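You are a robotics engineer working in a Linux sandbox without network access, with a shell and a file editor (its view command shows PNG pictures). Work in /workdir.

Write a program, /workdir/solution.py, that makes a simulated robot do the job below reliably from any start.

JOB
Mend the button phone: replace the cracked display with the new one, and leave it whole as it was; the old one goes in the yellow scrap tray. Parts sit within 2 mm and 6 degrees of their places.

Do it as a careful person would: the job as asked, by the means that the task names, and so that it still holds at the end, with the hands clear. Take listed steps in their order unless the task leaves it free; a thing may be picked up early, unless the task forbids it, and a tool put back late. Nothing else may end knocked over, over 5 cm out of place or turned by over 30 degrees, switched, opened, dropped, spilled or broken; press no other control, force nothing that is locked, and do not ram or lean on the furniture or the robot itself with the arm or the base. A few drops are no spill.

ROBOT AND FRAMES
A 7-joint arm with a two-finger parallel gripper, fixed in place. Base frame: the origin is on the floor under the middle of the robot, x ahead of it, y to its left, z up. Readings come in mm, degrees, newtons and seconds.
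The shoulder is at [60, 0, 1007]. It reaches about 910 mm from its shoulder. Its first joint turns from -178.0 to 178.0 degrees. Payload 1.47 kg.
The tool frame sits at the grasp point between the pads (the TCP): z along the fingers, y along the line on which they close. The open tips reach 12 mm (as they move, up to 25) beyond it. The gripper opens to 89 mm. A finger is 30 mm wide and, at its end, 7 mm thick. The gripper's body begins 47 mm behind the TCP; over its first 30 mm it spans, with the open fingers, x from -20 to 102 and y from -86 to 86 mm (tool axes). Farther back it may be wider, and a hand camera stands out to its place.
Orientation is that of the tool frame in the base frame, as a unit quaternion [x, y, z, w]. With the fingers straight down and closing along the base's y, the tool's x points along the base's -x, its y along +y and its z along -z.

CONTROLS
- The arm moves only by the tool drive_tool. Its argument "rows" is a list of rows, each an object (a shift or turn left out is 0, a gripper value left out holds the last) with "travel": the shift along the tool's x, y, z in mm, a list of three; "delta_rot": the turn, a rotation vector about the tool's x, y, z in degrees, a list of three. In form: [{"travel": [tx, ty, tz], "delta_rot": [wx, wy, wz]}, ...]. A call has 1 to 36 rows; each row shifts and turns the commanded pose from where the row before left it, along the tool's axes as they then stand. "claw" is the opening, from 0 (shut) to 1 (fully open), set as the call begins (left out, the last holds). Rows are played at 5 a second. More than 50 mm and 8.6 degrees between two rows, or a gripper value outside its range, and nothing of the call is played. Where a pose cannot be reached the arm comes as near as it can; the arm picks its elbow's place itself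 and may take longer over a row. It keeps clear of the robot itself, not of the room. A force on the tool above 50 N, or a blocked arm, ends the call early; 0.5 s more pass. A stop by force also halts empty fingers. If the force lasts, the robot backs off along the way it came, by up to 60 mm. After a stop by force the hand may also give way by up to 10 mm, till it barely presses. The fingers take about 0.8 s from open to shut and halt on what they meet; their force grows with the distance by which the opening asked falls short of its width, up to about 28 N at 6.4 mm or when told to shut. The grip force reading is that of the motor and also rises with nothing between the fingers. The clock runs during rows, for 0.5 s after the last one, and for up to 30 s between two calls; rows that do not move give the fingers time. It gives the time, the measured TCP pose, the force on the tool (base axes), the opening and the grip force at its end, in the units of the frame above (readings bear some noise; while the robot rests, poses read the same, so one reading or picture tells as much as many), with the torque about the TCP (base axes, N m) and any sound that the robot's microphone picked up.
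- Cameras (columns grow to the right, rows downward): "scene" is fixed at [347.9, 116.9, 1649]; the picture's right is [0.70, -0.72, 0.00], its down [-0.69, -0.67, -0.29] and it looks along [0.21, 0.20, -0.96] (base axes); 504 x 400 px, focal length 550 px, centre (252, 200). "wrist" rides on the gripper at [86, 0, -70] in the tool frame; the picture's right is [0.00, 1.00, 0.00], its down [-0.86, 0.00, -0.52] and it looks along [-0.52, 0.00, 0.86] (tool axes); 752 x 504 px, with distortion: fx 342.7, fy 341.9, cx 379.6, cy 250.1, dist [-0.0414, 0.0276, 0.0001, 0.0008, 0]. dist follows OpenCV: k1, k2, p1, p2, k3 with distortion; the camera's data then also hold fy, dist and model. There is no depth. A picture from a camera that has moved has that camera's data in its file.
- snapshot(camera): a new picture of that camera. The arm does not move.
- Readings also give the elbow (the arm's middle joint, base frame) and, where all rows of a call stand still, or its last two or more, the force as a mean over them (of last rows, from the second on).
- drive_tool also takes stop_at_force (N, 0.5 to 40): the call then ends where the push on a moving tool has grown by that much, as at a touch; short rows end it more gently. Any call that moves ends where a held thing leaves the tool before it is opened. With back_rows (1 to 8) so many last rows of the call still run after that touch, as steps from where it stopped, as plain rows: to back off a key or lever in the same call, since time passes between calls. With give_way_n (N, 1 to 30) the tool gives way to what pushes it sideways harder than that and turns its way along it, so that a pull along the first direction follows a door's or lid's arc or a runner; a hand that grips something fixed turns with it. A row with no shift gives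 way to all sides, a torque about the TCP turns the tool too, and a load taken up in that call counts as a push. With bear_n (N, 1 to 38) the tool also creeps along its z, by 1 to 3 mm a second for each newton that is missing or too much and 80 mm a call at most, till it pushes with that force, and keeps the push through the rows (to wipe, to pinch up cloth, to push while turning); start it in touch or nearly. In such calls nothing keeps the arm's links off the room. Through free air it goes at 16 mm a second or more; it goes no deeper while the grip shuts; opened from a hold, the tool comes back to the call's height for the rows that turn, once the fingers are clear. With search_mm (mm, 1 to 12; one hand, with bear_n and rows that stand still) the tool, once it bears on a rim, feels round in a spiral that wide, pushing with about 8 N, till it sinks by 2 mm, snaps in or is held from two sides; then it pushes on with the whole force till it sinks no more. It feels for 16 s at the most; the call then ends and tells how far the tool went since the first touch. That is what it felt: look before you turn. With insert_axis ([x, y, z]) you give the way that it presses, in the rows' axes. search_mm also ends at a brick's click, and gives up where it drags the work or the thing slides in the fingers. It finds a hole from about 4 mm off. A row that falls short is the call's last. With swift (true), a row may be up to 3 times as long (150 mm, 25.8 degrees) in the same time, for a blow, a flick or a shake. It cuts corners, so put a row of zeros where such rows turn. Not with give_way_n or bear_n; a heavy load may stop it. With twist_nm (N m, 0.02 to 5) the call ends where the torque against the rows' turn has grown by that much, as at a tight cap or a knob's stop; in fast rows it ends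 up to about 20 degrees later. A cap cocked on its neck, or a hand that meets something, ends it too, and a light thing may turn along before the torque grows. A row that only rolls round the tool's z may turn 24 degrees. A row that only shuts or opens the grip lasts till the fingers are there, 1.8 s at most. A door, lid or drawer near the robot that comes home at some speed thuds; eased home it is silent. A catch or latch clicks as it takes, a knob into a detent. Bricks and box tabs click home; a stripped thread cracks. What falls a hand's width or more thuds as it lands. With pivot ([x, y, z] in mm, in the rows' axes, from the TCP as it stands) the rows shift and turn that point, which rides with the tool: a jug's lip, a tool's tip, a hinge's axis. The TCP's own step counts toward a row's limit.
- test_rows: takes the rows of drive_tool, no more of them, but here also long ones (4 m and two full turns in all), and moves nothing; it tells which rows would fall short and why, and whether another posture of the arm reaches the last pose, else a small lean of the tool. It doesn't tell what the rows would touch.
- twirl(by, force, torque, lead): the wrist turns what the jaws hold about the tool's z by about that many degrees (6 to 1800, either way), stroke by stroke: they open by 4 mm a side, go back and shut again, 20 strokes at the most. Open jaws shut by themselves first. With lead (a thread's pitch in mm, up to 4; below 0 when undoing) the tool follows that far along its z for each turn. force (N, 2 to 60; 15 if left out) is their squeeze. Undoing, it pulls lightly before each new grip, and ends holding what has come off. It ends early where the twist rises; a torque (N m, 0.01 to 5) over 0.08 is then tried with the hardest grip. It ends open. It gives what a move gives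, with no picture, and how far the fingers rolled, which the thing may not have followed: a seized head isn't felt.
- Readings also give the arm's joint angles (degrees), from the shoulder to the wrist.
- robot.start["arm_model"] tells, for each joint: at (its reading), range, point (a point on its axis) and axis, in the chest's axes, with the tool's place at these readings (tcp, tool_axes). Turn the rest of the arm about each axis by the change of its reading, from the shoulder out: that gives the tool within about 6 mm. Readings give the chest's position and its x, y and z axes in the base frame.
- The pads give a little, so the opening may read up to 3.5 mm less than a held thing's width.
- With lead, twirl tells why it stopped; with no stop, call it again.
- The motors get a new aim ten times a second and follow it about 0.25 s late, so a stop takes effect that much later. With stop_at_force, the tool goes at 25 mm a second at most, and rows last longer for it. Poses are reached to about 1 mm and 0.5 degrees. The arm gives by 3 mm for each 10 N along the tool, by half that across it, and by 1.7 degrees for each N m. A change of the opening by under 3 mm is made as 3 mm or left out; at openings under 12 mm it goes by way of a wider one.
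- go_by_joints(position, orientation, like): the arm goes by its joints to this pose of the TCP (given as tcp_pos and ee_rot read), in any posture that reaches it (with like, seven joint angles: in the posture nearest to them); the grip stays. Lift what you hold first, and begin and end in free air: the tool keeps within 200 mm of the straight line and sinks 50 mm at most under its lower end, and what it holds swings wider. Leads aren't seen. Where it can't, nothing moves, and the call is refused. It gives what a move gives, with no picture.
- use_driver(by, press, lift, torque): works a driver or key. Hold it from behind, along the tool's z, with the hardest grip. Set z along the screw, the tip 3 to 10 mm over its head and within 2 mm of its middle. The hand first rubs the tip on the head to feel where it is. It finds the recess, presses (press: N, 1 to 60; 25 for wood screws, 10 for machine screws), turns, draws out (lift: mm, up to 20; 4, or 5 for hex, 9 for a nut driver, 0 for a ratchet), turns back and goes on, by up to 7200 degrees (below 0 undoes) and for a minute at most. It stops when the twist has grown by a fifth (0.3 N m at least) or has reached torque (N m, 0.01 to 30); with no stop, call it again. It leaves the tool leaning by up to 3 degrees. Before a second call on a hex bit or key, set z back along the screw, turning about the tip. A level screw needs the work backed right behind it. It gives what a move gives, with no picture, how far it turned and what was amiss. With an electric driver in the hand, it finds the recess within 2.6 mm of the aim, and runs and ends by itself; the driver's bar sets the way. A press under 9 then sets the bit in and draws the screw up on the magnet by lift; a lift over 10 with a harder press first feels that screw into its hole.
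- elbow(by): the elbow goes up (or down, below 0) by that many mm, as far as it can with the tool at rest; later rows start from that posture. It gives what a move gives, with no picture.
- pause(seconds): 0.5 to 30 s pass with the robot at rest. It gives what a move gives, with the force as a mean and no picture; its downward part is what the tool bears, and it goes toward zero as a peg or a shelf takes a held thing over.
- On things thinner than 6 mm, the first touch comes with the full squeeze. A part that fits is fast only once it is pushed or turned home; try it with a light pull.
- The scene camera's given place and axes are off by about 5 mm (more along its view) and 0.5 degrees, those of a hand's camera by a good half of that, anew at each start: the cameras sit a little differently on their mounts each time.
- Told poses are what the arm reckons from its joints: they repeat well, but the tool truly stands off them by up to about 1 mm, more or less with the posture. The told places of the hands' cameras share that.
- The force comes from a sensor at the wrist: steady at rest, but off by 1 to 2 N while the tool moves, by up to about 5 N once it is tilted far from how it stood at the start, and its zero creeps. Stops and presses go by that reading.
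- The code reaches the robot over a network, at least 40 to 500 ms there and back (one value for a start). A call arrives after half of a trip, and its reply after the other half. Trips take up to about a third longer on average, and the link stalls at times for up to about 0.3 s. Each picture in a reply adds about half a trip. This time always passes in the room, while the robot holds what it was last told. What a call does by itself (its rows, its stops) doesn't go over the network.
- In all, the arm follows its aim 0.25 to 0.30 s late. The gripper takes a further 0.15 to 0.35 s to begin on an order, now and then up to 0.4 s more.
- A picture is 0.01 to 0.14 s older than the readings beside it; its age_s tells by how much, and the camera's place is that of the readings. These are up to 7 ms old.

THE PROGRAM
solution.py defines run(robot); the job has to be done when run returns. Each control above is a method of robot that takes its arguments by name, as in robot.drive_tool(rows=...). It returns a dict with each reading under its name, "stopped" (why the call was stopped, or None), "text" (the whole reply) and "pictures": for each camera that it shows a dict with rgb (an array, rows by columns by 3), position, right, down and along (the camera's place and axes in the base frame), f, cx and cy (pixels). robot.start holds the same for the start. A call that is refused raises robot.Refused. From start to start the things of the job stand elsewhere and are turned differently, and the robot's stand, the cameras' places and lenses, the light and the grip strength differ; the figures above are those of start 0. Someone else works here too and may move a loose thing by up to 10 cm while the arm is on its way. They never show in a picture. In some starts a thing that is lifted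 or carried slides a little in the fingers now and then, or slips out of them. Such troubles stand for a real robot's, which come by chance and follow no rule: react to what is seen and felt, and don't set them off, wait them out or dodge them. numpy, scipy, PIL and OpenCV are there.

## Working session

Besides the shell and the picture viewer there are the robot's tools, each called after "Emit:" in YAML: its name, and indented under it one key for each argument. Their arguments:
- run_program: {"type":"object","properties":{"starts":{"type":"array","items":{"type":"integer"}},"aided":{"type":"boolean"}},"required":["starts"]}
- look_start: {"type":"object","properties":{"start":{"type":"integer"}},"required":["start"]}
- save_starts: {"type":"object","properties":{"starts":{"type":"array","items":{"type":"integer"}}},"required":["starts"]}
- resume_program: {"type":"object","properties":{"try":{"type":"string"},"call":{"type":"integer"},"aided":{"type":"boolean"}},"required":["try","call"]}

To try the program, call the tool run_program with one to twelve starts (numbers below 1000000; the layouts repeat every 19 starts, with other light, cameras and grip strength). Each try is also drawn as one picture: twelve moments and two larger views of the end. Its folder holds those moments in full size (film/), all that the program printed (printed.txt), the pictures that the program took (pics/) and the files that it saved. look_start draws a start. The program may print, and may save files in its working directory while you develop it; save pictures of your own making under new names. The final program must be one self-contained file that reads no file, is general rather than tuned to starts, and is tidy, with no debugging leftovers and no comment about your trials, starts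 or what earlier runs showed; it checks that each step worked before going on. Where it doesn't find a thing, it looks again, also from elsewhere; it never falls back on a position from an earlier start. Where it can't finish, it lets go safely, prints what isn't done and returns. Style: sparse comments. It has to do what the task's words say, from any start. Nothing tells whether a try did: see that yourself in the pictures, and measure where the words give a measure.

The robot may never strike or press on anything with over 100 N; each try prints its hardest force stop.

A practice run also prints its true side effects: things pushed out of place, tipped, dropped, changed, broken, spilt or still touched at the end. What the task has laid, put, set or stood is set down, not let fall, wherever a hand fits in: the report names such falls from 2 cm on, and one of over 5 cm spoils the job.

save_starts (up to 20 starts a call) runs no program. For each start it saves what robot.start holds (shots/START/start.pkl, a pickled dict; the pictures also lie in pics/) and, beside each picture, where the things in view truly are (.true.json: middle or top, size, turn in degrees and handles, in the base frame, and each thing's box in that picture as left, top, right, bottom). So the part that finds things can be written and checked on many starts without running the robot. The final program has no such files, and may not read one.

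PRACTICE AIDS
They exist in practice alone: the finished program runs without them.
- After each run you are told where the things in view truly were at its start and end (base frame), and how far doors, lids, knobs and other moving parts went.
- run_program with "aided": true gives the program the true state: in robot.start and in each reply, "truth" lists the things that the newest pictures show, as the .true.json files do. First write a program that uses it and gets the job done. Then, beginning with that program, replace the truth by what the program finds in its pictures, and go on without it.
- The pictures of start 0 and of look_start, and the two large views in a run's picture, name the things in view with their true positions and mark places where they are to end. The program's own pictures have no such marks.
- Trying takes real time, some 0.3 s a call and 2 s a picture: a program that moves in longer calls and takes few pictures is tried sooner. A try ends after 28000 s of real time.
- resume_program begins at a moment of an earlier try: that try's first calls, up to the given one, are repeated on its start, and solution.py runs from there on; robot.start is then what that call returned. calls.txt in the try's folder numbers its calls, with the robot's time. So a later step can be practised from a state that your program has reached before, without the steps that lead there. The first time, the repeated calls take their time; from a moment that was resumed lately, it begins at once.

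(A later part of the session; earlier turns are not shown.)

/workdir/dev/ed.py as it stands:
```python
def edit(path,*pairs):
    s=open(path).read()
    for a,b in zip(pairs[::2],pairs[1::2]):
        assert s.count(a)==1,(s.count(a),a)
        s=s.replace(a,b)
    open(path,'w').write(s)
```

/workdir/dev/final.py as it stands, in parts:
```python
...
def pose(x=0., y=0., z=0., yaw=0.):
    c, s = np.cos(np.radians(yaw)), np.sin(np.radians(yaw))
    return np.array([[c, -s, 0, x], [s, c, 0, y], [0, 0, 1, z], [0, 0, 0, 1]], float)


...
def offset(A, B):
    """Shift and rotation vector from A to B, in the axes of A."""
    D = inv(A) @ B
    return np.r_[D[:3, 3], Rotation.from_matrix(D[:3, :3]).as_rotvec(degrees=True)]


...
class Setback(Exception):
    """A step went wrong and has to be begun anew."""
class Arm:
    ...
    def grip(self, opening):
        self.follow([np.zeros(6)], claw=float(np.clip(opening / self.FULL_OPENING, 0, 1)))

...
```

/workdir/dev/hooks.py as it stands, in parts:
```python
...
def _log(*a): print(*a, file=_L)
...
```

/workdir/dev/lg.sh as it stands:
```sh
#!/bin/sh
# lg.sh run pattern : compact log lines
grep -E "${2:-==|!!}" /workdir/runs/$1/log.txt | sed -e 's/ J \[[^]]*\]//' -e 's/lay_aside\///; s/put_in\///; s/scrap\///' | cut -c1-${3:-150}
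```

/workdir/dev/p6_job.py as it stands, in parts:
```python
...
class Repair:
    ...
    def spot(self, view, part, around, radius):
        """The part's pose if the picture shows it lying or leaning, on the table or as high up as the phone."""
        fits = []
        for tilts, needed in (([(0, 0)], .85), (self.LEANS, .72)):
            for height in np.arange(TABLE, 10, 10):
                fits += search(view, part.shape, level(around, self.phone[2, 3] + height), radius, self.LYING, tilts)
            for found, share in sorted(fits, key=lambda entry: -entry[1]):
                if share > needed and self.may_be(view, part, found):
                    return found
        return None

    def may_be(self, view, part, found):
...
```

```bash
cd /workdir/dev && ./lg.sh 025_start44 "." 165 | sed -e '/STEP put_in keypad/,$d' | grep -v "spot:search" | cut -c1-150
```

```text
      truth new display [579.0 395.0 768.0 -45.0] 0
      truth display bezel [582.0 399.0 769.0 -45.0] 0
      truth earpiece [599.0 415.0 772.0 -45.0] 0
      truth keypad [472.0 289.0 745.0 -45.0] 0
      truth front cover [399.0 359.0 746.0 -45.0] 0
      truth cracked display [452.0 494.0 746.0 -35.0] 0
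      truth button phone leaflet [733.0 494.0 873.0 -48.0] 0
      truth display rest [629.0 247.0 745.0 -48.0] 0
      truth scrap tray [451.0 493.0 751.0 -45.0] 0
      truth torch lens [738.0 51.0 746.0 -45.0] 0
3 280s find/travel [0.3 27.2 52.8 -0.0 -0.1 0.3] F [0.7 -0.5 -0.2] w 46.5 0.0
4 281s find/travel [-0.6 48.0 52.5 -0.0 -0.1 -0.2] F [0.3 -0.1 -0.1] w 46.5 0.1
5 283s find [-0.5 48.0 52.6 -0.0 -0.1 -0.2] F [0.5 -0.2 -0.1] w 56.3 0.0
   v3 find EARPIECE 0.90 [0.45 48.22 3.87 -0.34 -0.38 -0.01] hand [0.92 0.28 -48.73 -0.31 -0.32 0.18] 
7 285s pick [-0.5 48.0 52.6 -0.0 -0.1 -0.2] F [0.6 -0.3 0.0] w 24.4 0.1
8 287s pick [0.9 48.4 36.2 -0.0 -0.1 -0.2] F [0.6 -0.3 0.0] w 24.4 0.1
9 288s pick [0.5 48.7 35.9 -0.0 -0.1 -0.2] F [0.3 0.3 0.0] w 24.4 0.1
   v4 pick EARPIECE 0.89 [0.35 48.57 3.55 1.53 0.25 0.11] hand [-0.13 -0.10 -32.36 1.56 0.31 0.30] 
11 293s pick/feel_floor [0.4 48.8 28.5 -0.0 -0.1 -0.2] F [0.1 -0.4 1.2] w 24.4 0.0 TOUCH
12 294s pick [0.7 48.8 29.4 0.3 0.4 0.3] F [0.1 -0.2 0.6] w 24.4 0.1
   v5 pick EARPIECE 0.89 [0.18 48.41 3.59 0.10 -0.18 0.61] hand [-0.29 -0.48 -25.82 -0.20 -0.61 0.29] 
14 296s pick/close_on [0.5 48.3 29.4 0.3 0.4 0.3] F [0.5 0.2 0.2] w 14.0 7.8
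15 298s pick/lift [0.3 48.5 34.1 0.3 0.4 0.3] F [0.5 -0.5 -0.2] w 14.0 7.9
      truth display bezel [0.3 25.5 1.2 0.0] 0
      truth earpiece [0.3 48.1 9.2 0.0] 0
   v6 pick/watch EARPIECE 0.90 [0.13 48.56 8.27 1.65 0.29 0.41] hand [0.02 -0.12 -25.83 1.35 -0.14 0.10] 
17 306s carry/travel [69.4 -120.0 34.1 -0.0 -0.1 34.7] F [0.1 0.5 -0.2] w 14.0 8.2
18 309s set_down [69.3 -120.5 7.3 -0.0 -0.1 34.7] F [0.1 -0.3 -0.1] w 14.0 8.1 TOUCH
19 311s open_hand [69.3 -120.0 8.2 -0.1 -0.2 34.7] F [-0.9 0.6 1.8] w 23.5 0.0
20 313s rise [69.9 -120.8 50.3 -0.0 -0.1 34.7] F [0.3 -0.4 -0.2] w 23.5 0.0
== TEST begins
== STEP put_in earpiece
21 314s find/travel [69.9 -120.6 52.4 -0.0 -0.1 34.7] F [0.5 -0.2 0.1] w 23.5 0.1
22 317s find/travel [-0.2 47.7 52.2 -0.1 -0.2 0.3] F [0.5 0.3 -0.1] w 23.5 0.0
23 319s find [-0.1 48.1 52.6 -0.1 -0.2 0.3] F [0.5 -0.1 0.1] w 55.7 0.0
      truth display rest [143.2 -46.5 -21.9 -2.0] 0
   v7 find EARPIECE 0.47 [1.41 42.83 9.91 1.95 0.21 0.39] hand [1.36 -5.24 -42.71 2.02 0.37 0.07] 
25 326s find/seek/lookouts [-0.1 48.1 52.6 -0.1 -0.2 0.3] F [0.6 0.0 0.0] w 88.5 0.0
26 328s seek/lookouts/travel [-0.3 48.6 110.4 -0.1 -0.2 0.3] F [0.6 -0.4 0.1] w 88.5 0.1
27 330s seek/lookouts/travel [0.3 -0.6 109.5 0.1 0.0 -0.2] F [0.2 0.0 -0.3] w 88.5 0.1
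29 337s seek/lookouts/travel [-0.6 -9.7 109.9 0.1 0.0 -0.2] F [0.2 0.1 -0.3] w 88.5 0.0
      truth earpiece [73.2 -119.4 -20.9 35.0] 0
31 346s seek/lookouts/travel [130.4 -9.2 110.0 0.0 0.1 0.2] F [0.6 -0.4 0.1] w 88.5 0.0
33 356s seek/lookouts/travel [-130.4 -10.0 110.4 -0.2 0.0 7.9] F [0.8 -0.1 -0.1] w 88.5 0.1
35 365s seek/lookouts/travel [0.2 -110.0 109.7 -0.0 -0.1 0.3] F [0.5 0.0 -0.2] w 88.5 0.1
37 371s find/travel [-19.8 -89.9 109.7 0.1 -0.1 71.4] F [0.4 -0.4 -0.2] w 88.5 0.0
38 375s find/travel [-19.6 -89.7 109.5 0.2 -0.1 143.6] F [0.0 0.1 -0.1] w 88.5 0.0
39 379s find/travel [-19.8 -90.4 110.0 -0.4 -0.3 -145.3] F [0.0 -0.3 0.2] w 88.5 0.1
40 383s find/travel [71.5 -119.3 108.7 0.4 0.3 -144.8] F [0.4 -0.1 -0.6] w 88.5 0.0
41 387s find/travel [71.5 -119.6 53.3 -0.1 -0.1 -144.9] F [0.1 -0.3 0.1] w 88.5 0.0
42 388s find [71.5 -119.6 53.3 -0.1 -0.1 -144.9] F [0.1 -0.1 0.2] w 55.7 0.1
      truth port cover [425.3 -110.7 -23.2 0.0] 0
   v13 find EARPIECE 1.00 [73.13 -118.75 -20.93 -1.62 -1.08 -145.74] hand [-2.00 0.16 -74.24 0.35 -1.29 -0.88] 
44 391s pick [71.5 -119.6 53.4 -0.1 -0.1 -144.9] F [0.2 -0.2 0.2] w 23.5 0.0
45 394s pick [72.4 -118.5 10.7 -0.3 -0.0 -145.8] F [0.3 -0.5 -0.2] w 23.5 0.1
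46 396s pick [72.4 -118.6 10.7 -0.3 -0.0 -145.8] F [0.1 -0.2 -0.2] w 23.5 0.1
47 397s pick [73.4 -118.6 10.6 -0.3 -0.0 -145.8] F [0.2 0.0 -0.2] w 23.5 0.0
   v14 pick EARPIECE 0.98 [73.49 -119.51 -22.17 -0.03 -1.09 -144.58] hand [0.31 0.86 -32.78 0.80 -0.06 1.26] 
49 399s pick/feel_floor [73.5 -118.4 9.4 -0.3 -0.2 -145.8] F [-0.1 0.0 0.1] w 23.5 0.0 TOUCH
50 401s pick [70.0 -115.1 10.5 0.2 0.3 -144.9] F [0.2 0.0 -0.2] w 23.5 0.0
   v15 pick EARPIECE 0.77 [70.12 -113.93 -15.53 -0.85 5.26 -144.85] hand [-0.66 -0.85 -26.05 -3.83 0.39 -0.06] 
52 403s pick/close_on [70.1 -115.0 10.6 0.4 0.3 -144.4] F [0.3 -0.1 -0.2] w 11.5 0.0
!! SETBACK ('the fingers did not close on the earpiece',)
53 404s let_go/open_hand [70.0 -115.1 10.5 0.4 0.3 -144.4] F [0.2 -0.2 -0.1] w 21.6 0.1
54 406s rise [70.8 -114.3 50.5 0.4 0.3 -144.4] F [0.2 -0.3 -0.2] w 21.6 0.0
55 408s take_stock/find/travel [70.6 -114.6 52.7 0.4 0.3 -144.4] F [0.1 -0.1 -0.1] w 21.6 0.0
56 409s take_stock/find/travel [69.6 -114.1 52.7 -0.3 -0.0 -144.9] F [0.2 -0.1 0.1] w 21.6 0.0
57 410s take_stock/find [69.6 -114.1 52.7 -0.3 -0.0 -145.4] F [0.3 0.2 -0.1] w 55.7 0.1
   v16 take_stock/find EARPIECE 1.00 [73.28 -119.42 -21.97 1.19 -2.20 -144.67] hand [-0.26 6.55 -74.68 1.88 0.56 0.67] 
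59 412s take_stock/find/travel [73.5 -119.0 52.7 -0.4 0.0 -144.5] F [0.2 -0.3 -0.1] w 55.7 0.0
60 413s take_stock/find [73.5 -119.0 52.7 -0.4 0.0 -144.5] F [0.4 -0.3 -0.2] w 55.7 0.0
   v17 take_stock/find EARPIECE 1.00 [73.72 -120.00 -23.18 0.92 -3.03 -144.16] hand [0.06 1.05 -75.89 2.49 0.25 0.27] 
== STEP put_in earpiece
62 415s find/travel [74.5 -120.1 52.7 0.3 0.4 -144.4] F [0.5 0.0 -0.1] w 55.7 0.2
63 416s find [74.5 -120.2 52.7 0.3 0.4 -144.4] F [0.4 0.2 -0.3] w 55.7 0.1
   v18 find EARPIECE 1.00 [73.65 -119.48 -22.10 1.61 -4.25 -144.69] hand [0.59 -0.77 -74.81 3.65 -0.10 -0.37] 
65 418s pick [74.5 -120.2 52.7 0.3 0.4 -144.4] F [0.5 -0.2 -0.1] w 23.5 0.1
66 422s pick [73.6 -119.3 10.5 -0.3 -0.2 -144.4] F [0.0 -0.4 -0.2] w 23.5 0.0
   v19 pick EARPIECE 0.98 [74.11 -120.28 -23.07 0.93 -4.01 -144.92] hand [0.04 1.05 -33.58 3.03 0.01 -0.59] 
68 424s pick/feel_floor [74.0 -119.3 9.4 -0.3 -0.2 -144.4] F [-0.1 -0.2 0.5] w 23.5 0.0 TOUCH
69 426s pick [69.8 -115.4 9.8 -0.1 0.0 -145.2] F [0.4 -0.2 -0.2] w 23.5 0.1
   v20 pick EARPIECE 0.81 [69.97 -113.90 -15.59 -1.07 3.44 -144.98] hand [-1.04 -1.08 -25.40 -2.68 0.04 0.18] 
71 428s pick/close_on [69.8 -115.4 9.7 -0.1 0.0 -145.2] F [0.5 -0.2 0.0] w 11.5 0.1
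!! SETBACK ('the fingers did not close on the earpiece',)
72 429s let_go/open_hand [69.8 -115.4 9.7 -0.1 0.0 -145.2] F [0.6 -0.2 0.0] w 21.6 0.1
73 431s rise [69.6 -115.1 51.4 0.1 0.1 -145.2] F [0.0 -0.1 -0.6] w 21.6 0.0
74 433s take_stock/find/travel [70.2 -114.0 52.5 -0.1 0.0 -145.2] F [-0.2 -0.3 -0.2] w 21.6 0.0
75 434s take_stock/find [70.1 -114.1 52.5 -0.1 0.0 -145.2] F [-0.2 -0.4 -0.3] w 55.7 0.1
   v21 take_stock/find EARPIECE 1.00 [73.42 -119.24 -21.85 1.38 -0.81 -144.24] hand [0.22 6.18 -74.35 0.94 0.85 0.95] 
77 436s take_stock/find/travel [73.7 -119.6 52.4 -0.1 0.0 -144.1] F [-0.4 -0.1 0.0] w 55.7 0.2
78 437s take_stock/find [73.8 -119.5 52.4 -0.1 0.0 -144.1] F [-0.1 -0.2 0.1] w 55.7 0.1
   v22 take_stock/find EARPIECE 1.00 [73.86 -119.81 -22.46 2.49 -2.95 -144.26] hand [0.06 0.37 -74.87 2.74 1.13 -0.25] 
== STEP lay_aside earpiece
80 439s seek_room [73.8 -119.5 52.4 -0.1 0.0 -144.1] F [-0.4 -0.1 -0.2] w 88.5 0.1
81 446s seek_room/travel [74.0 -118.8 190.3 0.1 0.1 -144.1] F [0.4 -0.1 -0.4] w 88.5 0.1
82 451s seek_room/travel [-19.6 -90.4 190.3 0.0 0.3 144.1] F [0.3 0.0 0.1] w 88.5 0.0
83 455s seek_room/travel [-19.7 -90.2 190.5 0.2 0.2 71.9] F [0.4 0.1 0.1] w 88.5 0.0
84 459s seek_room/travel [-19.5 -90.2 190.6 0.2 -0.1 -0.2] F [0.4 0.0 0.3] w 88.5 0.0
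85 461s seek_room/travel [-49.8 -115.4 190.2 -0.3 0.2 -0.0] F [0.3 -0.5 -0.1] w 88.5 0.0
87 465s find/travel [-20.0 -89.5 190.4 0.2 -0.0 72.1] F [0.0 -0.3 -0.3] w 88.5 0.0
88 469s find/travel [-20.5 -89.7 190.1 -0.0 -0.3 143.4] F [-0.1 -0.1 0.4] w 88.5 0.0
89 473s find/travel [-19.4 -90.5 190.1 -0.2 -0.4 -144.2] F [0.0 -0.1 -0.2] w 88.5 0.0
90 478s find/travel [73.7 -119.2 190.0 -0.1 0.2 -144.1] F [-0.1 0.0 0.1] w 88.5 0.1
91 484s find/travel [74.8 -119.7 52.6 -0.1 0.2 -144.1] F [0.2 -0.3 -0.4] w 88.5 0.0
92 486s find [74.7 -119.6 52.6 -0.1 0.2 -144.1] F [0.4 -0.1 -0.5] w 55.7 0.1
   v24 find EARPIECE 1.00 [73.93 -119.91 -23.27 1.90 0.02 -144.77] hand [0.75 0.01 -75.88 0.63 1.41 -0.73] 
   v24 pocket_filled BEZEL 0.00 [0.00 25.10 0.00 0.00 -0.00 0.00] hand [-24.51 -160.86 -53.15 0.14 -0.23 144.05] 
   v24 pocket_filled EARPIECE 0.00 [0.00 48.20 3.75 0.00 -0.00 0.00] hand [-38.07 -179.58 -49.45 0.14 -0.23 144.05] 
== POCKET False
94 488s pick_awkward [74.7 -119.6 52.6 -0.1 0.2 -144.1] F [0.3 -0.3 -0.5] w 18.5 0.1
95 493s pick_awkward/travel [71.8 -120.2 51.7 -0.5 0.2 125.2] F [-0.3 0.1 -0.4] w 18.5 0.0
96 498s pick_awkward [72.9 -120.3 2.4 -0.5 0.2 125.2] F [0.4 -0.7 0.4] w 18.5 0.1 TOUCH
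97 500s pick_awkward/close_on [72.7 -120.3 2.3 -0.5 0.2 125.2] F [0.4 -0.5 -0.2] w 7.3 23.8
98 501s pick_awkward [72.4 -120.4 8.4 -0.5 0.2 125.2] F [0.5 0.1 -0.3] w 7.3 23.7
99 504s pick_awkward/lift [71.9 -120.3 34.6 -0.5 0.2 125.2] F [0.0 -0.2 0.0] w 7.3 23.6
100 511s carry/travel [-46.6 -130.0 32.9 0.3 0.1 -90.1] F [0.3 0.1 -0.1] w 7.3 23.7
101 517s set_down [-46.6 -130.0 -1.6 0.3 0.1 -90.1] F [0.0 0.0 0.0] w 7.3 24.3 TOUCH
102 518s open_hand [-46.6 -129.9 -1.3 0.3 0.1 -90.1] F [0.5 -0.1 0.7] w 16.8 0.1
== STEP put_in earpiece
103 520s rise [-46.8 -130.1 50.5 0.3 0.1 -90.1] F [0.8 0.1 -0.5] w 17.1 0.2
104 522s find/travel [-47.1 -130.1 52.9 0.3 0.1 -90.1] F [0.3 0.0 0.1] w 17.1 0.1
105 526s find/travel [-19.6 -89.7 52.9 0.2 0.3 179.7] F [0.8 -0.7 0.2] w 17.1 0.0
106 531s find/travel [-19.8 -90.1 52.6 0.1 0.1 90.3] F [0.5 -0.6 0.2] w 17.1 0.1
107 535s find/travel [-19.5 -89.8 53.1 0.3 0.1 -0.2] F [0.2 -0.1 -0.3] w 17.1 0.1
108 537s find/travel [-47.8 -130.0 52.6 -0.1 -0.0 -0.2] F [0.4 -0.2 -0.1] w 17.1 0.0
109 539s find [-47.8 -130.0 52.6 -0.1 -0.0 -0.2] F [0.5 -0.2 -0.3] w 56.0 0.0
      truth earpiece [-47.7 -130.1 -24.8 -180.0] 0
   v25 find EARPIECE 1.00 [-47.85 -129.16 -26.50 1.22 0.98 0.28] hand [-0.07 0.99 -79.11 1.35 0.99 0.43] 
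111 541s pick [-47.8 -130.0 52.6 -0.1 -0.0 -0.2] F [0.5 -0.3 -0.1] w 24.1 0.0
112 545s pick [-47.6 -129.2 5.4 -0.2 -0.1 0.2] F [0.7 0.0 -0.3] w 24.1 0.1
   v26 pick EARPIECE 0.95 [-47.72 -128.37 -27.32 0.70 0.95 0.20] hand [-0.23 0.98 -32.73 0.88 1.06 -0.01] 
114 549s pick/feel_floor [-48.1 -129.3 -1.5 -0.2 0.0 0.2] F [-0.3 -0.2 0.3] w 24.1 0.1 TOUCH
115 550s pick [-47.5 -128.7 -0.4 0.5 0.1 0.3] F [0.4 0.3 -0.3] w 24.1 0.1
   v27 pick EARPIECE 0.94 [-48.01 -129.38 -26.40 -0.27 0.15 0.14] hand [-0.49 -0.86 -26.01 -0.80 0.07 -0.18] 
117 552s pick/close_on [-47.4 -128.7 -0.4 0.5 0.1 0.3] F [0.6 0.2 -0.1] w 14.0 8.3
118 556s pick/lift [-47.2 -129.2 34.5 0.5 0.1 0.3] F [0.3 0.2 0.1] w 14.0 8.2
      truth earpiece [-47.0 -130.8 10.2 -180.0] 1
   v28 pick/watch EARPIECE 0.98 [-47.20 -129.79 8.48 0.04 0.12 0.33] hand [0.01 -0.85 -26.03 -0.48 0.03 0.02] 
120 564s carry/travel [0.6 49.1 32.8 -0.2 0.0 -0.2] F [0.1 0.0 0.0] w 14.0 8.7
      truth earpiece [1.0 47.4 8.2 -180.0] 0
   v29 align/watch EARPIECE 0.94 [0.58 48.12 6.77 -1.39 0.30 -0.22] hand [0.01 -0.88 -26.04 -1.15 0.27 -0.02] 
   v29 align/find_seat BEZEL 0.89 [0.23 25.73 -0.31 0.00 0.05 0.23] hand [-0.27 -23.24 -33.22 0.25 0.02 0.42] 
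      MISFIT [0.44 -0.71 3.34 -1.39 0.26 -0.45]
122 566s align [-0.2 49.5 33.0 -0.2 0.0 -0.2] F [-0.5 -0.2 -0.1] w 14.0 8.0
      truth earpiece [0.3 48.1 8.2 -180.0] 0
   v30 align/watch EARPIECE 0.93 [-0.21 48.61 6.95 -0.28 0.31 -0.18] hand [-0.01 -0.75 -26.06 -0.03 0.27 0.02] 
   v30 align/find_seat BEZEL 0.80 [0.01 25.42 -0.30 0.01 0.05 0.25] hand [0.29 -23.90 -33.41 0.25 0.01 0.44] 
      MISFIT [-0.12 0.08 3.50 -0.28 0.26 -0.42]
124 570s set_down [0.0 49.8 28.5 -0.2 0.0 -0.2] F [-0.3 -0.1 0.2] w 14.0 7.5 TOUCH
125 572s open_hand [0.1 49.9 28.5 -0.2 0.0 -0.2] F [0.0 0.0 -0.4] w 23.5 0.1
      truth display bezel [0.3 24.1 1.2 0.0] 0
      truth earpiece [0.3 48.1 5.2 -180.0] 0
   v31 sits/pocket_filled BEZEL 0.89 [0.09 25.13 -0.46 -0.02 0.05 0.20] hand [0.10 -24.64 -29.07 0.23 0.01 0.39] 
   v31 sits/pocket_filled EARPIECE 0.89 [0.14 48.42 3.28 -0.06 -0.05 0.51] hand [0.06 -1.36 -25.23 0.18 -0.09 0.71] 
== POCKET True
== SEAT earpiece True [0.09 0.44 -1.00 -0.28 0.26 -0.42]
```

```bash
cd /workdir/dev && python3 - <<'E'
from ed import edit
edit('p6_job.py', '''                if share > needed and self.may_be(view, part, found):
                    return found
''', '''                if share > needed and self.may_be(view, part, found):
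                    reverse = part is self.earpiece and found[:3, 0] @ part.pose[:3, 0] < 0
                    return found @ pose(yaw=180 * reverse)
''')
E
cat > drops.py <<'E'

_carry, _run = Repair.carry, run
def _dropping(s, goal):
    part = s.held
    key = (_sys._getframe(1).f_code.co_name, part.name)
    if key in _S['plan']:
        axis, at = _S['plan'].pop(key)
        a, b = offset(s.phone, part.pose), offset(s.phone, goal)
        u = np.clip((at - a[axis]) / (b[axis] - a[axis]), 0, 1)
        v = a + u * (b - a)
        if part is s.cover: v[0] = v[5] = 0
        _carry(s, s.phone @ pose(v[0], v[1], 0, v[5]))
        s.arm.grip(s.arm.opening + 4); s.held = None
        raise Setback(f'TESTDROP {key} at {v[0]:.0f} {v[1]:.0f}')
    _carry(s, goal)
Repair.carry = _dropping
def run(robot):
    rng = np.random.default_rng(int(abs(robot.start['tcp_pos'][0]) * 10) + SEED); U = rng.uniform
    zones = {('lay_aside', 'keypad'): (1, U(-90, -55)), ('put_in', 'keypad'): (1, U(-90, -50)),
             ('scrap', 'cracked display'): (0, rng.choice([U(-45, -20), U(-128, -92)])),
             ('put_in', 'new display'): (0, U(18, 50)),
             ('lay_aside', 'front cover'): (1, U(-115, -30)), ('put_in', 'front cover'): (1, U(-115, -20)),
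             ('lay_aside', 'bezel'): (1, U(-28, 20)), ('put_in', 'bezel'): (1, U(-28, 20))}
    keys = [k for k in zones if k[1] in PARTS]
    _S['plan'] = {keys[i]: zones[keys[i]] for i in rng.permutation(len(keys))[:COUNT]}
    _log('== PLAN', _S['plan']); _run(robot)
SEED, COUNT, PARTS = 0, 3, ('keypad', 'cracked display', 'new display', 'front cover', 'bezel')
E
./build.sh hooks.py drops.py; cat build.sh
```

```text
#!/bin/sh
cd /workdir/dev && cat p[1-6]_*.py > final.py && cat final.py $* > ../solution.py && python3 -m py_compile ../solution.py && rm -rf ../__pycache__
```

Emit:
run_program:
  starts: [44,43,41,40,39,56,11,12]
  aided: true

```text
start 44: the program ran to its end; ended at 494 s after 270 calls; force stops 0; side effects: none; picture: runs/026_start44/film.png
truly, at the start (base frame, mm): new display middle [644.0, 312.0, 753.0], turned -48.0 degrees; display bezel middle [582.0, 398.0, 769.0], turned -45.0 degrees; keypad middle [546.0, 362.0, 771.0], turned -45.0 degrees; front cover middle [564.0, 380.0, 768.0], turned -45.0 degrees; cracked display middle [579.0, 395.0, 768.0], turned -45.0 degrees; yellow scrap tray top [451.0, 493.0, 744.0], turned -45.0 degrees; scrap tray middle [451.0, 493.0, 751.0], turned -45.0 degrees
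truly, at the end (base frame, mm): new display middle [579.0, 395.0, 768.0], turned -45.0 degrees; display bezel middle [582.0, 398.0, 769.0], turned -45.0 degrees; keypad middle [546.0, 362.0, 771.0], turned -45.0 degrees; front cover middle [564.0, 380.0, 768.0], turned -45.0 degrees; cracked display middle [452.0, 494.0, 746.0], turned -35.0 degrees; yellow scrap tray top [451.0, 493.0, 744.0], turned -45.0 degrees; display rest middle [629.0, 247.0, 745.0], turned -48.0 degrees; scrap tray middle [451.0, 493.0, 751.0], turned -45.0 degrees; button phone leaflet middle [733.0, 494.0, 873.0], turned -48.0 degrees; round cell middle [808.0, 138.0, 776.0], turned -45.0 degrees; torch lens middle [738.0, 51.0, 746.0], turned -45.0 degrees; round cell middle [834.0, 165.0, 776.0], turned -45.0 degrees; round cell middle [833.0, 113.0, 776.0], turned -45.0 degrees; round cell middle [860.0, 140.0, 776.0], turned -45.0 degrees
Trying again: TESTDROP ('lay_aside', 'keypad') at 0 -88.
Trying again: TESTDROP ('lay_aside', 'bezel') at 0 -1.
Trying again: TESTDROP ('put_in', 'bezel') at 0 -14.

start 43: the program ran to its end; ended at 716 s after 387 calls; force stops 0; side effects: none; picture: runs/026_start43/film.png
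truly, at the start (base frame, mm): new display middle [602.0, 303.0, 753.0], turned -43.0 degrees; display bezel middle [511.0, 398.0, 769.0], turned -45.0 degrees; keypad middle [476.0, 362.0, 771.0], turned -45.0 degrees; front cover middle [494.0, 380.0, 768.0], turned -45.0 degrees; cracked display middle [508.0, 395.0, 768.0], turned -45.0 degrees; yellow scrap tray top [381.0, 493.0, 744.0], turned -45.0 degrees; scrap tray middle [381.0, 493.0, 751.0], turned -45.0 degrees
truly, at the end (base frame, mm): new display middle [602.0, 303.0, 753.0], turned -43.0 degrees; display bezel middle [479.0, 365.0, 768.0], turned -45.0 degrees; earpiece middle [401.0, 289.0, 742.0], turned -45.0 degrees; keypad middle [265.0, 422.0, 745.0], turned -44.0 degrees; front cover middle [329.0, 359.0, 746.0], turned -45.0 degrees; cracked display middle [508.0, 395.0, 768.0], turned -45.0 degrees; yellow scrap tray top [381.0, 493.0, 744.0], turned -45.0 degrees; scrap tray middle [381.0, 493.0, 751.0], turned -45.0 degrees; display rest middle [592.0, 237.0, 745.0], turned -43.0 degrees; button phone leaflet middle [672.0, 479.0, 873.0], turned -46.0 degrees; round cell middle [737.0, 138.0, 776.0], turned -45.0 degrees; round cell middle [764.0, 165.0, 776.0], turned -45.0 degrees; round cell middle [762.0, 113.0, 776.0], turned -45.0 degrees; round cell middle [789.0, 140.0, 776.0], turned -45.0 degrees; cell rack middle [801.0, 101.0, 749.0], turned -45.0 degrees
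Trying again: TESTDROP ('lay_aside', 'keypad') at 0 -79.
Trying again: TESTDROP ('lay_aside', 'bezel') at 0 -25.
Trying again: the fingers did not close on the bezel.
Trying again: the fingers did not close on the bezel.
Trying again: the fingers did not close on the bezel.
Trying again: the fingers did not close on the bezel.
Trying again: the fingers did not close on the bezel.
Trying again: the fingers did not close on the bezel.
Trying again: the fingers did not close on the bezel.
Trying again: the fingers did not close on the bezel.
Trying again: the fingers did not close on the bezel.
Trying again: the fingers did not close on the bezel.
Trying again: the fingers did not close on the bezel.
Trying again: the fingers did not close on the bezel.
Trying again: the fingers did not close on the bezel.
Trying again: the fingers did not close on the bezel.
Trying again: the fingers did not close on the bezel.
Stopped: too many steps went wrong. Not done: scrapping the old display, fitting the new display, fitting the bezel, fitting the earpiece, fitting the keypad, fitting the front cover

start 41: the program ran to its end; ended at 693 s after 310 calls; force stops 0; side effects: none; picture: runs/026_start41/film.png
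truly, at the start (base frame, mm): new display middle [611.0, 294.0, 753.0], turned -47.0 degrees; display bezel middle [547.0, 363.0, 769.0], turned -45.0 degrees; keypad middle [511.0, 327.0, 771.0], turned -45.0 degrees; front cover middle [529.0, 345.0, 768.0], turned -45.0 degrees; cracked display middle [544.0, 360.0, 768.0], turned -45.0 degrees; yellow scrap tray top [416.0, 458.0, 744.0], turned -45.0 degrees; display rest middle [597.0, 229.0, 745.0], turned -47.0 degrees; torch lens middle [702.0, 16.0, 746.0], turned -45.0 degrees; round cell middle [772.0, 103.0, 776.0], turned -45.0 degrees; port cover middle [752.0, -33.0, 744.0], turned -45.0 degrees; round cell middle [798.0, 78.0, 776.0], turned -45.0 degrees; round cell middle [799.0, 130.0, 776.0], turned -45.0 degrees; round cell middle [823.0, 52.0, 776.0], turned -45.0 degrees; round cell middle [825.0, 104.0, 776.0], turned -45.0 degrees
truly, at the end (base frame, mm): new display middle [544.0, 359.0, 768.0], turned -45.0 degrees; display bezel middle [547.0, 362.0, 769.0], turned -45.0 degrees; keypad middle [511.0, 327.0, 771.0], turned -45.0 degrees; front cover middle [529.0, 345.0, 768.0], turned -45.0 degrees; cracked display middle [417.0, 458.0, 746.0], turned -34.0 degrees; yellow scrap tray top [416.0, 458.0, 744.0], turned -45.0 degrees; display rest middle [597.0, 229.0, 745.0], turned -47.0 degrees; scrap tray middle [416.0, 458.0, 751.0], turned -45.0 degrees; button phone leaflet middle [659.0, 509.0, 873.0], turned -42.0 degrees; round cell middle [772.0, 103.0, 776.0], turned -45.0 degrees; torch lens middle [702.0, 16.0, 746.0], turned -45.0 degrees; round cell middle [799.0, 130.0, 776.0], turned -45.0 degrees; round cell middle [798.0, 78.0, 776.0], turned -45.0 degrees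; round cell middle [825.0, 104.0, 776.0], turned -45.0 degrees
Trying again: TESTDROP ('scrap', 'cracked display') at -32 18.
Trying again: TESTDROP ('put_in', 'bezel') at 0 1.
Trying again: TESTDROP ('put_in', 'front cover') at 0 -67.

start 40: the program ran to its end; ended at 2560 s after 422 calls; force stops 0; side effects: none; picture: runs/026_start40/film.png
truly, at the start (base frame, mm): new display middle [609.0, 237.0, 753.0], turned -44.0 degrees; display bezel middle [547.0, 363.0, 769.0], turned -45.0 degrees; keypad middle [511.0, 327.0, 771.0], turned -45.0 degrees; front cover middle [529.0, 345.0, 768.0], turned -45.0 degrees; cracked display middle [544.0, 360.0, 768.0], turned -45.0 degrees; yellow scrap tray top [416.0, 458.0, 744.0], turned -45.0 degrees; scrap tray middle [416.0, 458.0, 751.0], turned -45.0 degrees; display rest middle [598.0, 171.0, 745.0], turned -44.0 degrees; button phone leaflet middle [675.0, 483.0, 873.0], turned -44.0 degrees
truly, at the end (base frame, mm): new display middle [608.0, 236.0, 753.0], turned -44.0 degrees; display bezel middle [507.0, 322.0, 768.0], turned -45.0 degrees; earpiece middle [523.0, 338.0, 771.0], turned -45.0 degrees; keypad middle [309.0, 382.0, 745.0], turned -44.0 degrees; front cover middle [369.0, 323.0, 746.0], turned -45.0 degrees; cracked display middle [483.0, 407.0, 742.0], turned 129.0 degrees; yellow scrap tray top [416.0, 458.0, 744.0], turned -45.0 degrees; scrap tray middle [416.0, 458.0, 751.0], turned -45.0 degrees; button phone leaflet middle [682.0, 490.0, 873.0], turned -41.0 degrees
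Trying again: TESTDROP ('lay_aside', 'keypad') at 0 -82.
Trying again: TESTDROP ('scrap', 'cracked display') at -102 8.
Trying again: the fingers did not close on the cracked display.
Trying again: the fingers did not close on the cracked display.
Trying again: the fingers did not close on the cracked display.
Trying again: the hand met something on its way.
Trying again: the fingers did not close on the cracked display.
Trying again: the hand met something on its way.
Stopped: the cracked display was not found face up. Not done: scrapping the old display, fitting the new display, fitting the bezel, fitting the keypad, fitting the front cover

start 39: the program ran to its end; ended at 664 s after 299 calls; force stops 0; side effects: none; picture: runs/026_start39/film.png
truly, at the start (base frame, mm): new display middle [652.0, 316.0, 753.0], turned -39.0 degrees; keypad middle [511.0, 398.0, 771.0], turned -45.0 degrees; front cover middle [529.0, 416.0, 768.0], turned -45.0 degrees; cracked display middle [544.0, 431.0, 768.0], turned -45.0 degrees; yellow scrap tray top [416.0, 529.0, 744.0], turned -45.0 degrees; torch lens middle [702.0, 87.0, 746.0], turned -45.0 degrees; port cover middle [752.0, 37.0, 744.0], turned -45.0 degrees; power button middle [798.0, -9.0, 745.0], turned -45.0 degrees; round cell middle [772.0, 174.0, 776.0], turned -45.0 degrees; round cell middle [798.0, 148.0, 776.0], turned -45.0 degrees; round cell middle [823.0, 123.0, 776.0], turned -45.0 degrees; display rest middle [647.0, 249.0, 745.0], turned -39.0 degrees; round cell middle [849.0, 97.0, 776.0], turned -45.0 degrees
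truly, at the end (base frame, mm): new display middle [544.0, 430.0, 768.0], turned -45.0 degrees; display bezel middle [547.0, 433.0, 768.0], turned -45.0 degrees; keypad middle [511.0, 397.0, 771.0], turned -45.0 degrees; front cover middle [529.0, 416.0, 768.0], turned -45.0 degrees; cracked display middle [416.0, 529.0, 746.0], turned -30.0 degrees; yellow scrap tray top [416.0, 529.0, 744.0], turned -45.0 degrees; scrap tray middle [416.0, 529.0, 751.0], turned -45.0 degrees; display rest middle [647.0, 249.0, 745.0], turned -39.0 degrees; button phone leaflet middle [650.0, 588.0, 873.0], turned -47.0 degrees; round cell middle [772.0, 174.0, 776.0], turned -45.0 degrees; torch lens middle [702.0, 87.0, 746.0], turned -45.0 degrees; round cell middle [799.0, 201.0, 776.0], turned -45.0 degrees; round cell middle [798.0, 148.0, 776.0], turned -45.0 degrees; round cell middle [825.0, 175.0, 776.0], turned -45.0 degrees
Trying again: TESTDROP ('put_in', 'new display') at 26 20.
Trying again: TESTDROP ('put_in', 'bezel') at 0 10.
Trying again: TESTDROP ('put_in', 'front cover') at 0 -20.

start 56: the program ran to its end; ended at 657 s after 310 calls; force stops 0; side effects: none; picture: runs/026_start56/film.png
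truly, at the start (base frame, mm): new display middle [574.0, 283.0, 753.0], turned -61.0 degrees; keypad middle [405.0, 362.0, 771.0], turned -45.0 degrees; front cover middle [423.0, 380.0, 768.0], turned -45.0 degrees; cracked display middle [438.0, 395.0, 768.0], turned -45.0 degrees; yellow scrap tray top [310.0, 493.0, 744.0], turned -45.0 degrees; torch lens middle [596.0, 51.0, 746.0], turned -45.0 degrees; port cover middle [646.0, 2.0, 744.0], turned -45.0 degrees; round cell middle [666.0, 138.0, 776.0], turned -45.0 degrees; round cell middle [692.0, 113.0, 776.0], turned -45.0 degrees; power button middle [692.0, -44.0, 745.0], turned -45.0 degrees; round cell middle [717.0, 88.0, 776.0], turned -45.0 degrees; round cell middle [742.0, 62.0, 776.0], turned -45.0 degrees; round cell middle [693.0, 165.0, 776.0], turned -45.0 degrees; round cell middle [718.0, 140.0, 776.0], turned -45.0 degrees; display rest middle [545.0, 223.0, 745.0], turned -61.0 degrees; round cell middle [768.0, 37.0, 776.0], turned -45.0 degrees
truly, at the end (base frame, mm): new display middle [438.0, 395.0, 768.0], turned -46.0 degrees; display bezel middle [441.0, 398.0, 769.0], turned -45.0 degrees; keypad middle [405.0, 362.0, 771.0], turned -45.0 degrees; front cover middle [423.0, 380.0, 768.0], turned -45.0 degrees; cracked display middle [310.0, 494.0, 746.0], turned -23.0 degrees; yellow scrap tray top [310.0, 493.0, 744.0], turned -45.0 degrees; scrap tray middle [310.0, 493.0, 751.0], turned -45.0 degrees; display rest middle [545.0, 223.0, 745.0], turned -61.0 degrees; button phone leaflet middle [601.0, 502.0, 873.0], turned -46.0 degrees; round cell middle [666.0, 138.0, 776.0], turned -45.0 degrees; torch lens middle [596.0, 51.0, 746.0], turned -45.0 degrees; round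 cell middle [693.0, 165.0, 776.0], turned -45.0 degrees; round cell middle [692.0, 113.0, 776.0], turned -45.0 degrees; round cell middle [718.0, 140.0, 776.0], turned -45.0 degrees
Trying again: TESTDROP ('put_in', 'new display') at 33 24.
Trying again: TESTDROP ('put_in', 'bezel') at 0 10.
Trying again: TESTDROP ('put_in', 'front cover') at 0 -96.

start 11: the program ran to its end; ended at 1000 s after 452 calls; force stops 0; side effects: none; picture: runs/026_start11/film.png
truly, at the start (base frame, mm): new display middle [668.0, 280.0, 753.0], turned -39.0 degrees; display bezel middle [618.0, 363.0, 769.0], turned -45.0 degrees; keypad middle [582.0, 327.0, 771.0], turned -45.0 degrees; front cover middle [600.0, 345.0, 768.0], turned -45.0 degrees; cracked display middle [615.0, 360.0, 768.0], turned -45.0 degrees; yellow scrap tray top [487.0, 458.0, 744.0], turned -45.0 degrees; display rest middle [663.0, 213.0, 745.0], turned -39.0 degrees; scrap tray middle [487.0, 458.0, 751.0], turned -45.0 degrees
truly, at the end (base frame, mm): new display middle [615.0, 359.0, 768.0], turned -45.0 degrees; display bezel middle [617.0, 363.0, 769.0], turned -45.0 degrees; earpiece middle [523.0, 202.0, 742.0], turned -45.0 degrees; keypad middle [508.0, 254.0, 745.0], turned -45.0 degrees; front cover middle [439.0, 321.0, 746.0], turned -45.0 degrees; cracked display middle [489.0, 458.0, 746.0], turned -39.0 degrees; yellow scrap tray top [487.0, 458.0, 744.0], turned -45.0 degrees; display rest middle [664.0, 211.0, 745.0], turned -40.0 degrees; scrap tray middle [487.0, 458.0, 751.0], turned -45.0 degrees; torch lens middle [773.0, 16.0, 746.0], turned -45.0 degrees; round cell middle [843.0, 103.0, 776.0], turned -45.0 degrees; button phone leaflet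 middle [768.0, 459.0, 873.0], turned -42.0 degrees; round cell middle [870.0, 130.0, 776.0], turned -45.0 degrees; round cell middle [868.0, 78.0, 776.0], turned -45.0 degrees; port cover middle [822.0, -33.0, 744.0], turned -45.0 degrees; round cell middle [895.0, 104.0, 776.0], turned -45.0 degrees
Trying again: TESTDROP ('lay_aside', 'front cover') at 0 -87.
Trying again: TESTDROP ('lay_aside', 'bezel') at -0 19.
Trying again: the fingers did not close on the earpiece.
Trying again: the earpiece slipped out.
Trying again: TESTDROP ('put_in', 'new display') at 18 17.
Trying again: the fingers do not get down beside the earpiece.
Trying again: the fingers did not close on the earpiece.
Trying again: the fingers did not close on the earpiece.
Trying again: the fingers did not close on the earpiece.
Trying again: the fingers did not close on the earpiece.
Trying again: the fingers did not close on the earpiece.
Trying again: the fingers did not close on the earpiece.
Trying again: the fingers did not close on the earpiece.
Trying again: the fingers did not close on the earpiece.
Stopped: too many steps went wrong. Not done: fitting the earpiece, fitting the keypad, fitting the front cover

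start 12: the program ran to its end; ended at 531 s after 154 calls; force stops 0; side effects: none; picture: runs/026_start12/film.png
truly, at the start (base frame, mm): new display middle [661.0, 295.0, 753.0], turned -61.0 degrees; display bezel middle [582.0, 398.0, 769.0], turned -45.0 degrees; keypad middle [546.0, 362.0, 771.0], turned -45.0 degrees; front cover middle [564.0, 380.0, 768.0], turned -45.0 degrees; cracked display middle [579.0, 395.0, 768.0], turned -45.0 degrees; yellow scrap tray top [451.0, 493.0, 744.0], turned -45.0 degrees; display rest middle [631.0, 235.0, 745.0], turned -61.0 degrees; torch lens middle [738.0, 51.0, 746.0], turned -45.0 degrees
truly, at the end (base frame, mm): new display middle [661.0, 295.0, 753.0], turned -61.0 degrees; display bezel middle [542.0, 358.0, 768.0], turned -45.0 degrees; earpiece middle [558.0, 374.0, 771.0], turned -45.0 degrees; keypad middle [471.0, 290.0, 745.0], turned -45.0 degrees; front cover middle [399.0, 359.0, 746.0], turned -45.0 degrees; cracked display middle [515.0, 444.0, 742.0], turned 132.0 degrees; yellow scrap tray top [451.0, 493.0, 744.0], turned -45.0 degrees; display rest middle [631.0, 235.0, 745.0], turned -61.0 degrees; torch lens middle [738.0, 51.0, 746.0], turned -45.0 degrees; round cell middle [808.0, 138.0, 776.0], turned -45.0 degrees; round cell middle [833.0, 113.0, 776.0], turned -45.0 degrees; round cell middle [834.0, 165.0, 776.0], turned -45.0 degrees; round cell middle [860.0, 140.0, 776.0], turned -45.0 degrees; port cover middle [787.0, 2.0, 744.0], turned -45.0 degrees; round cell middle [858.0, 87.0, 776.0], turned -45.0 degrees; round cell middle [885.0, 114.0, 776.0], turned -45.0 degrees
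Trying again: TESTDROP ('lay_aside', 'bezel') at 0 13.
Trying again: TESTDROP ('scrap', 'cracked display') at -102 8.
Stopped: the cracked display was not found face up. Not done: scrapping the old display, fitting the new display, fitting the bezel, fitting the keypad, fitting the front cover
```

```bash
cd /workdir/dev && ./lg.sh 026_start43 "." 165 | sed -n -e '/TESTDROP (.lay_aside., .keypad/,$p' | grep -v -E "spot:search|/travel| rise | find \[" | cut -c1-140 | head -75
```

```text
!! SETBACK ("TESTDROP ('lay_aside', 'keypad') at 0 -79",)
59 112s let_go/open_hand [-0.4 -82.0 35.8 0.2 0.3 0.1] F [0.1 0.3 0.1] w 54.5 0.0
62 116s take_stock/find [-0.8 -81.5 51.7 -0.1 -0.1 -0.4] F [-0.2 0.1 -0.1] w 62.5 0.1
      truth keypad [-0.8 -89.2 -10.1 -13.1] 26
   v19 take_stock/find KEYPAD 0.31 [-1.53 -77.38 8.38 2.74 -1.27 -2.45] hand [-0.78 4.25 -43.35 2.89 -1.20 -2.06] 
== STEP lay_aside keypad
64 121s seek_room [-0.8 -81.5 51.7 -0.1 -0.1 -0.4] F [-0.3 0.2 -0.2] w 88.5 0.0
   v21 find KEYPAD 0.96 [-1.36 -87.13 -13.76 26.33 -0.72 -13.79] hand [2.73 15.89 -65.62 26.25 -0.55 -13.68] 
72 135s pick_awkward [-4.3 -103.1 51.8 0.1 -0.1 -0.1] F [-0.1 0.4 0.1] w 52.5 0.1
74 147s pick_awkward [-3.2 -98.8 7.8 3.3 -0.8 166.7] F [0.2 0.2 0.0] w 52.5 0.1
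75 149s pick_awkward/close_on [-3.3 -98.7 7.8 3.3 -0.8 166.7] F [0.3 0.2 0.1] w 40.0 10.6
76 150s pick_awkward [-3.4 -100.8 13.1 3.4 -0.9 166.7] F [0.1 0.4 -0.2] w 40.0 10.9
77 154s pick_awkward/lift [-2.2 -101.5 45.0 3.4 -0.9 166.7] F [0.1 0.1 -0.1] w 40.0 10.9
79 168s set_down [-190.5 -141.7 6.6 0.0 -0.4 -179.7] F [-0.1 0.4 0.1] w 40.0 10.7 TOUCH
80 169s open_hand [-190.5 -141.7 6.6 0.0 -0.4 -179.7] F [-0.1 0.3 0.0] w 50.5 0.0
== STEP lay_aside bezel
      truth keypad [-190.4 -132.8 -21.1 0.9] 0
   v22 find BEZEL 0.92 [0.02 24.72 0.25 -0.31 0.30 -0.01] hand [-0.89 -2.92 -50.48 -0.37 0.45 0.02] 
88 193s pick [0.8 27.6 50.6 0.1 -0.1 -0.0] F [-0.1 0.5 -0.1] w 47.2 0.0
89 195s pick [-0.4 27.1 30.7 0.1 -0.1 -0.0] F [-0.1 0.6 0.3] w 47.2 0.1
90 197s pick [0.2 27.2 31.0 -0.3 0.2 -0.1] F [0.0 0.6 0.1] w 47.2 0.0
   v23 pick BEZEL 0.98 [0.14 24.78 0.07 -0.16 0.57 -0.03] hand [0.06 -2.23 -30.97 0.11 0.33 0.11] 
92 199s pick [-0.1 27.2 23.4 0.1 -0.0 -0.1] F [0.1 0.4 0.1] w 47.2 0.0
93 201s pick [0.1 26.9 24.5 0.1 -0.0 -0.1] F [0.3 0.6 0.0] w 47.2 0.1
   v24 pick BEZEL 0.97 [-0.02 24.79 -0.10 0.13 0.17 0.01] hand [-0.18 -2.20 -24.63 0.02 0.22 0.15] 
95 203s pick/close_on [0.1 26.9 24.6 0.1 -0.0 -0.1] F [0.3 0.6 0.1] w 36.8 10.8
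96 205s pick/lift [0.1 26.7 33.2 0.1 -0.0 -0.1] F [0.1 0.5 -0.1] w 36.8 10.9
      truth display bezel [1.4 24.7 10.9 -0.1] 0
      truth earpiece [1.4 47.3 13.9 -0.1] 0
      truth cracked display [1.4 20.4 1.9 -0.1] 0
   v25 pick/watch BEZEL 0.96 [0.14 24.74 8.35 0.43 0.13 -0.32] hand [-0.02 -1.96 -24.88 0.32 0.17 -0.18] 
99 210s lay_aside [-0.2 -22.8 32.7 0.1 -0.0 0.3] F [-0.1 0.5 -0.1] w 40.5 0.0
!! SETBACK ("TESTDROP ('lay_aside', 'bezel') at 0 -25",)
100 212s let_go/open_hand [-0.1 -22.8 32.7 0.1 -0.0 0.3] F [-0.2 0.5 -0.1] w 50.5 0.0
103 216s take_stock/find [0.0 -22.6 51.4 -0.2 0.2 -0.1] F [0.1 0.7 0.2] w 59.5 0.1
      truth display bezel [0.7 -25.5 1.9 0.9] 0
      truth earpiece [0.7 -2.9 5.9 0.9] 0
   v26 take_stock/find BEZEL 0.64 [-1.62 -22.75 9.38 -1.64 -0.71 0.44] hand [-1.49 -0.00 -42.06 -1.47 -0.90 0.57] 
   v26 take_stock/check_earpiece/pocket_filled BEZEL 0.98 [0.09 -24.84 0.27 0.20 -0.19 1.02] hand [0.25 -2.06 -51.17 0.37 -0.38 1.15] 
   v26 take_stock/check_earpiece/pocket_filled EARPIECE 0.91 [-0.33 -1.82 4.10 0.99 0.44 1.55] hand [-0.24 20.94 -47.27 1.15 0.24 1.69] 
== POCKET True
== STEP lay_aside bezel
   v27 find BEZEL 0.96 [0.26 -25.03 0.10 0.29 -0.14 1.05] hand [-0.09 -2.46 -50.13 0.23 0.01 -0.30] 
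108 224s pick [0.1 -22.6 50.2 0.1 -0.1 1.4] F [-0.2 0.7 -0.1] w 47.5 0.1
109 226s pick [-0.1 -22.6 30.1 0.1 -0.0 0.8] F [0.0 0.4 0.1] w 47.5 0.0
   v28 pick BEZEL 0.93 [-0.04 -25.00 -0.03 0.32 0.13 1.00] hand [-0.05 -2.50 -30.16 0.22 0.17 0.16] 
111 229s pick [0.2 -22.4 24.7 0.1 -0.0 0.8] F [0.2 0.5 0.2] w 47.5 0.1
112 230s pick [-0.3 -21.8 23.8 0.1 -0.0 0.8] F [-0.2 0.6 0.2] w 47.5 0.0
113 232s pick [-0.2 -22.8 24.0 0.1 -0.0 0.8] F [0.1 0.7 -0.1] w 47.5 0.1
   v29 pick BEZEL 0.96 [-0.05 -24.95 -0.01 0.45 -0.01 1.01] hand [0.10 -2.16 -24.04 0.34 0.03 0.17] 
115 234s pick/close_on [-0.1 -20.6 28.1 -0.1 0.0 1.1] F [0.0 0.4 1.3] w 33.2 0.1 stopped in row 2: the held thing left the tool; the command
!! SETBACK ('the fingers did not close on the bezel',)
116 236s let_go/open_hand [-0.1 -20.6 28.1 -0.1 0.0 1.1] F [-0.1 0.8 0.1] w 43.2 0.1
119 241s take_stock/find [0.4 -22.3 50.8 -0.1 0.0 1.1] F [-0.1 0.6 -0.2] w 59.2 0.1
      truth display bezel [-0.8 -24.1 1.9 0.9] 0
      truth earpiece [-0.7 -1.5 5.9 0.9] 0
      truth cracked display [-0.0 20.4 1.9 -0.1] 0
   v30 take_stock/find BEZEL 0.98 [-1.47 -23.69 -0.01 0.33 -0.17 0.88] hand [-1.83 -1.29 -50.85 0.43 -0.22 -0.22] 
   v30 take_stock/check_earpiece/pocket_filled BEZEL 0.98 [-1.47 -23.69 -0.01 0.33 -0.17 0.88] hand [-1.83 -1.29 -50.85 0.43 -0.22 -0.22] 
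   v30 take_stock/check_earpiece/pocket_filled EARPIECE 0.84 [-2.22 -0.80 3.87 0.46 -0.28 0.85] hand [-2.15 21.60 -46.93 0.56 -0.33 -0.24] 
== POCKET True
== STEP lay_aside bezel
   v31 find BEZEL 0.98 [-1.32 -24.05 -0.14 0.11 0.01 0.81] hand [0.36 -1.90 -51.88 0.22 -0.03 -0.29] 
124 246s pick [-1.3 -21.8 51.8 0.1 -0.0 0.8] F [-0.1 0.6 -0.2] w 47.2 0.0
125 248s pick [-1.7 -21.0 29.7 0.1 -0.0 0.8] F [0.0 0.6 0.0] w 47.2 0.1
126 250s pick [-1.7 -21.1 29.7 0.1 -0.0 0.8] F [0.2 0.6 -0.2] w 47.2 0.0
127 251s pick [-1.3 -21.1 29.8 0.1 -0.0 0.8] F [0.0 0.3 0.0] w 47.2 0.0
   v32 pick BEZEL 0.96 [-1.21 -23.90 -0.03 0.36 -0.04 0.74] hand [0.05 -2.82 -29.86 0.26 0.01 -0.10] 
129 254s pick [-1.5 -21.1 24.6 0.1 -0.0 0.8] F [0.1 0.5 -0.1] w 47.2 0.0
130 255s pick [-1.6 -20.9 23.9 0.1 -0.0 0.8] F [0.1 0.4 -0.3] w 47.2 0.2
131 257s pick [-1.7 -21.4 24.0 0.1 -0.0 0.8] F [0.1 0.8 -0.2] w 47.2 0.1
   v33 pick BEZEL 0.98 [-1.47 -23.70 0.15 0.54 0.10 0.78] hand [0.22 -2.32 -23.88 0.43 0.14 -0.06] 
133 259s pick/close_on [-1.0 -20.4 28.0 0.1 0.1 0.7] F [-0.7 -0.2 6.7] w 33.5 0.8
!! SETBACK ('the fingers did not close on the bezel',)
134 261s let_go/open_hand [-1.0 -20.4 28.2 0.1 0.1 0.7] F [0.0 0.7 -0.2] w 43.2 0.1
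```

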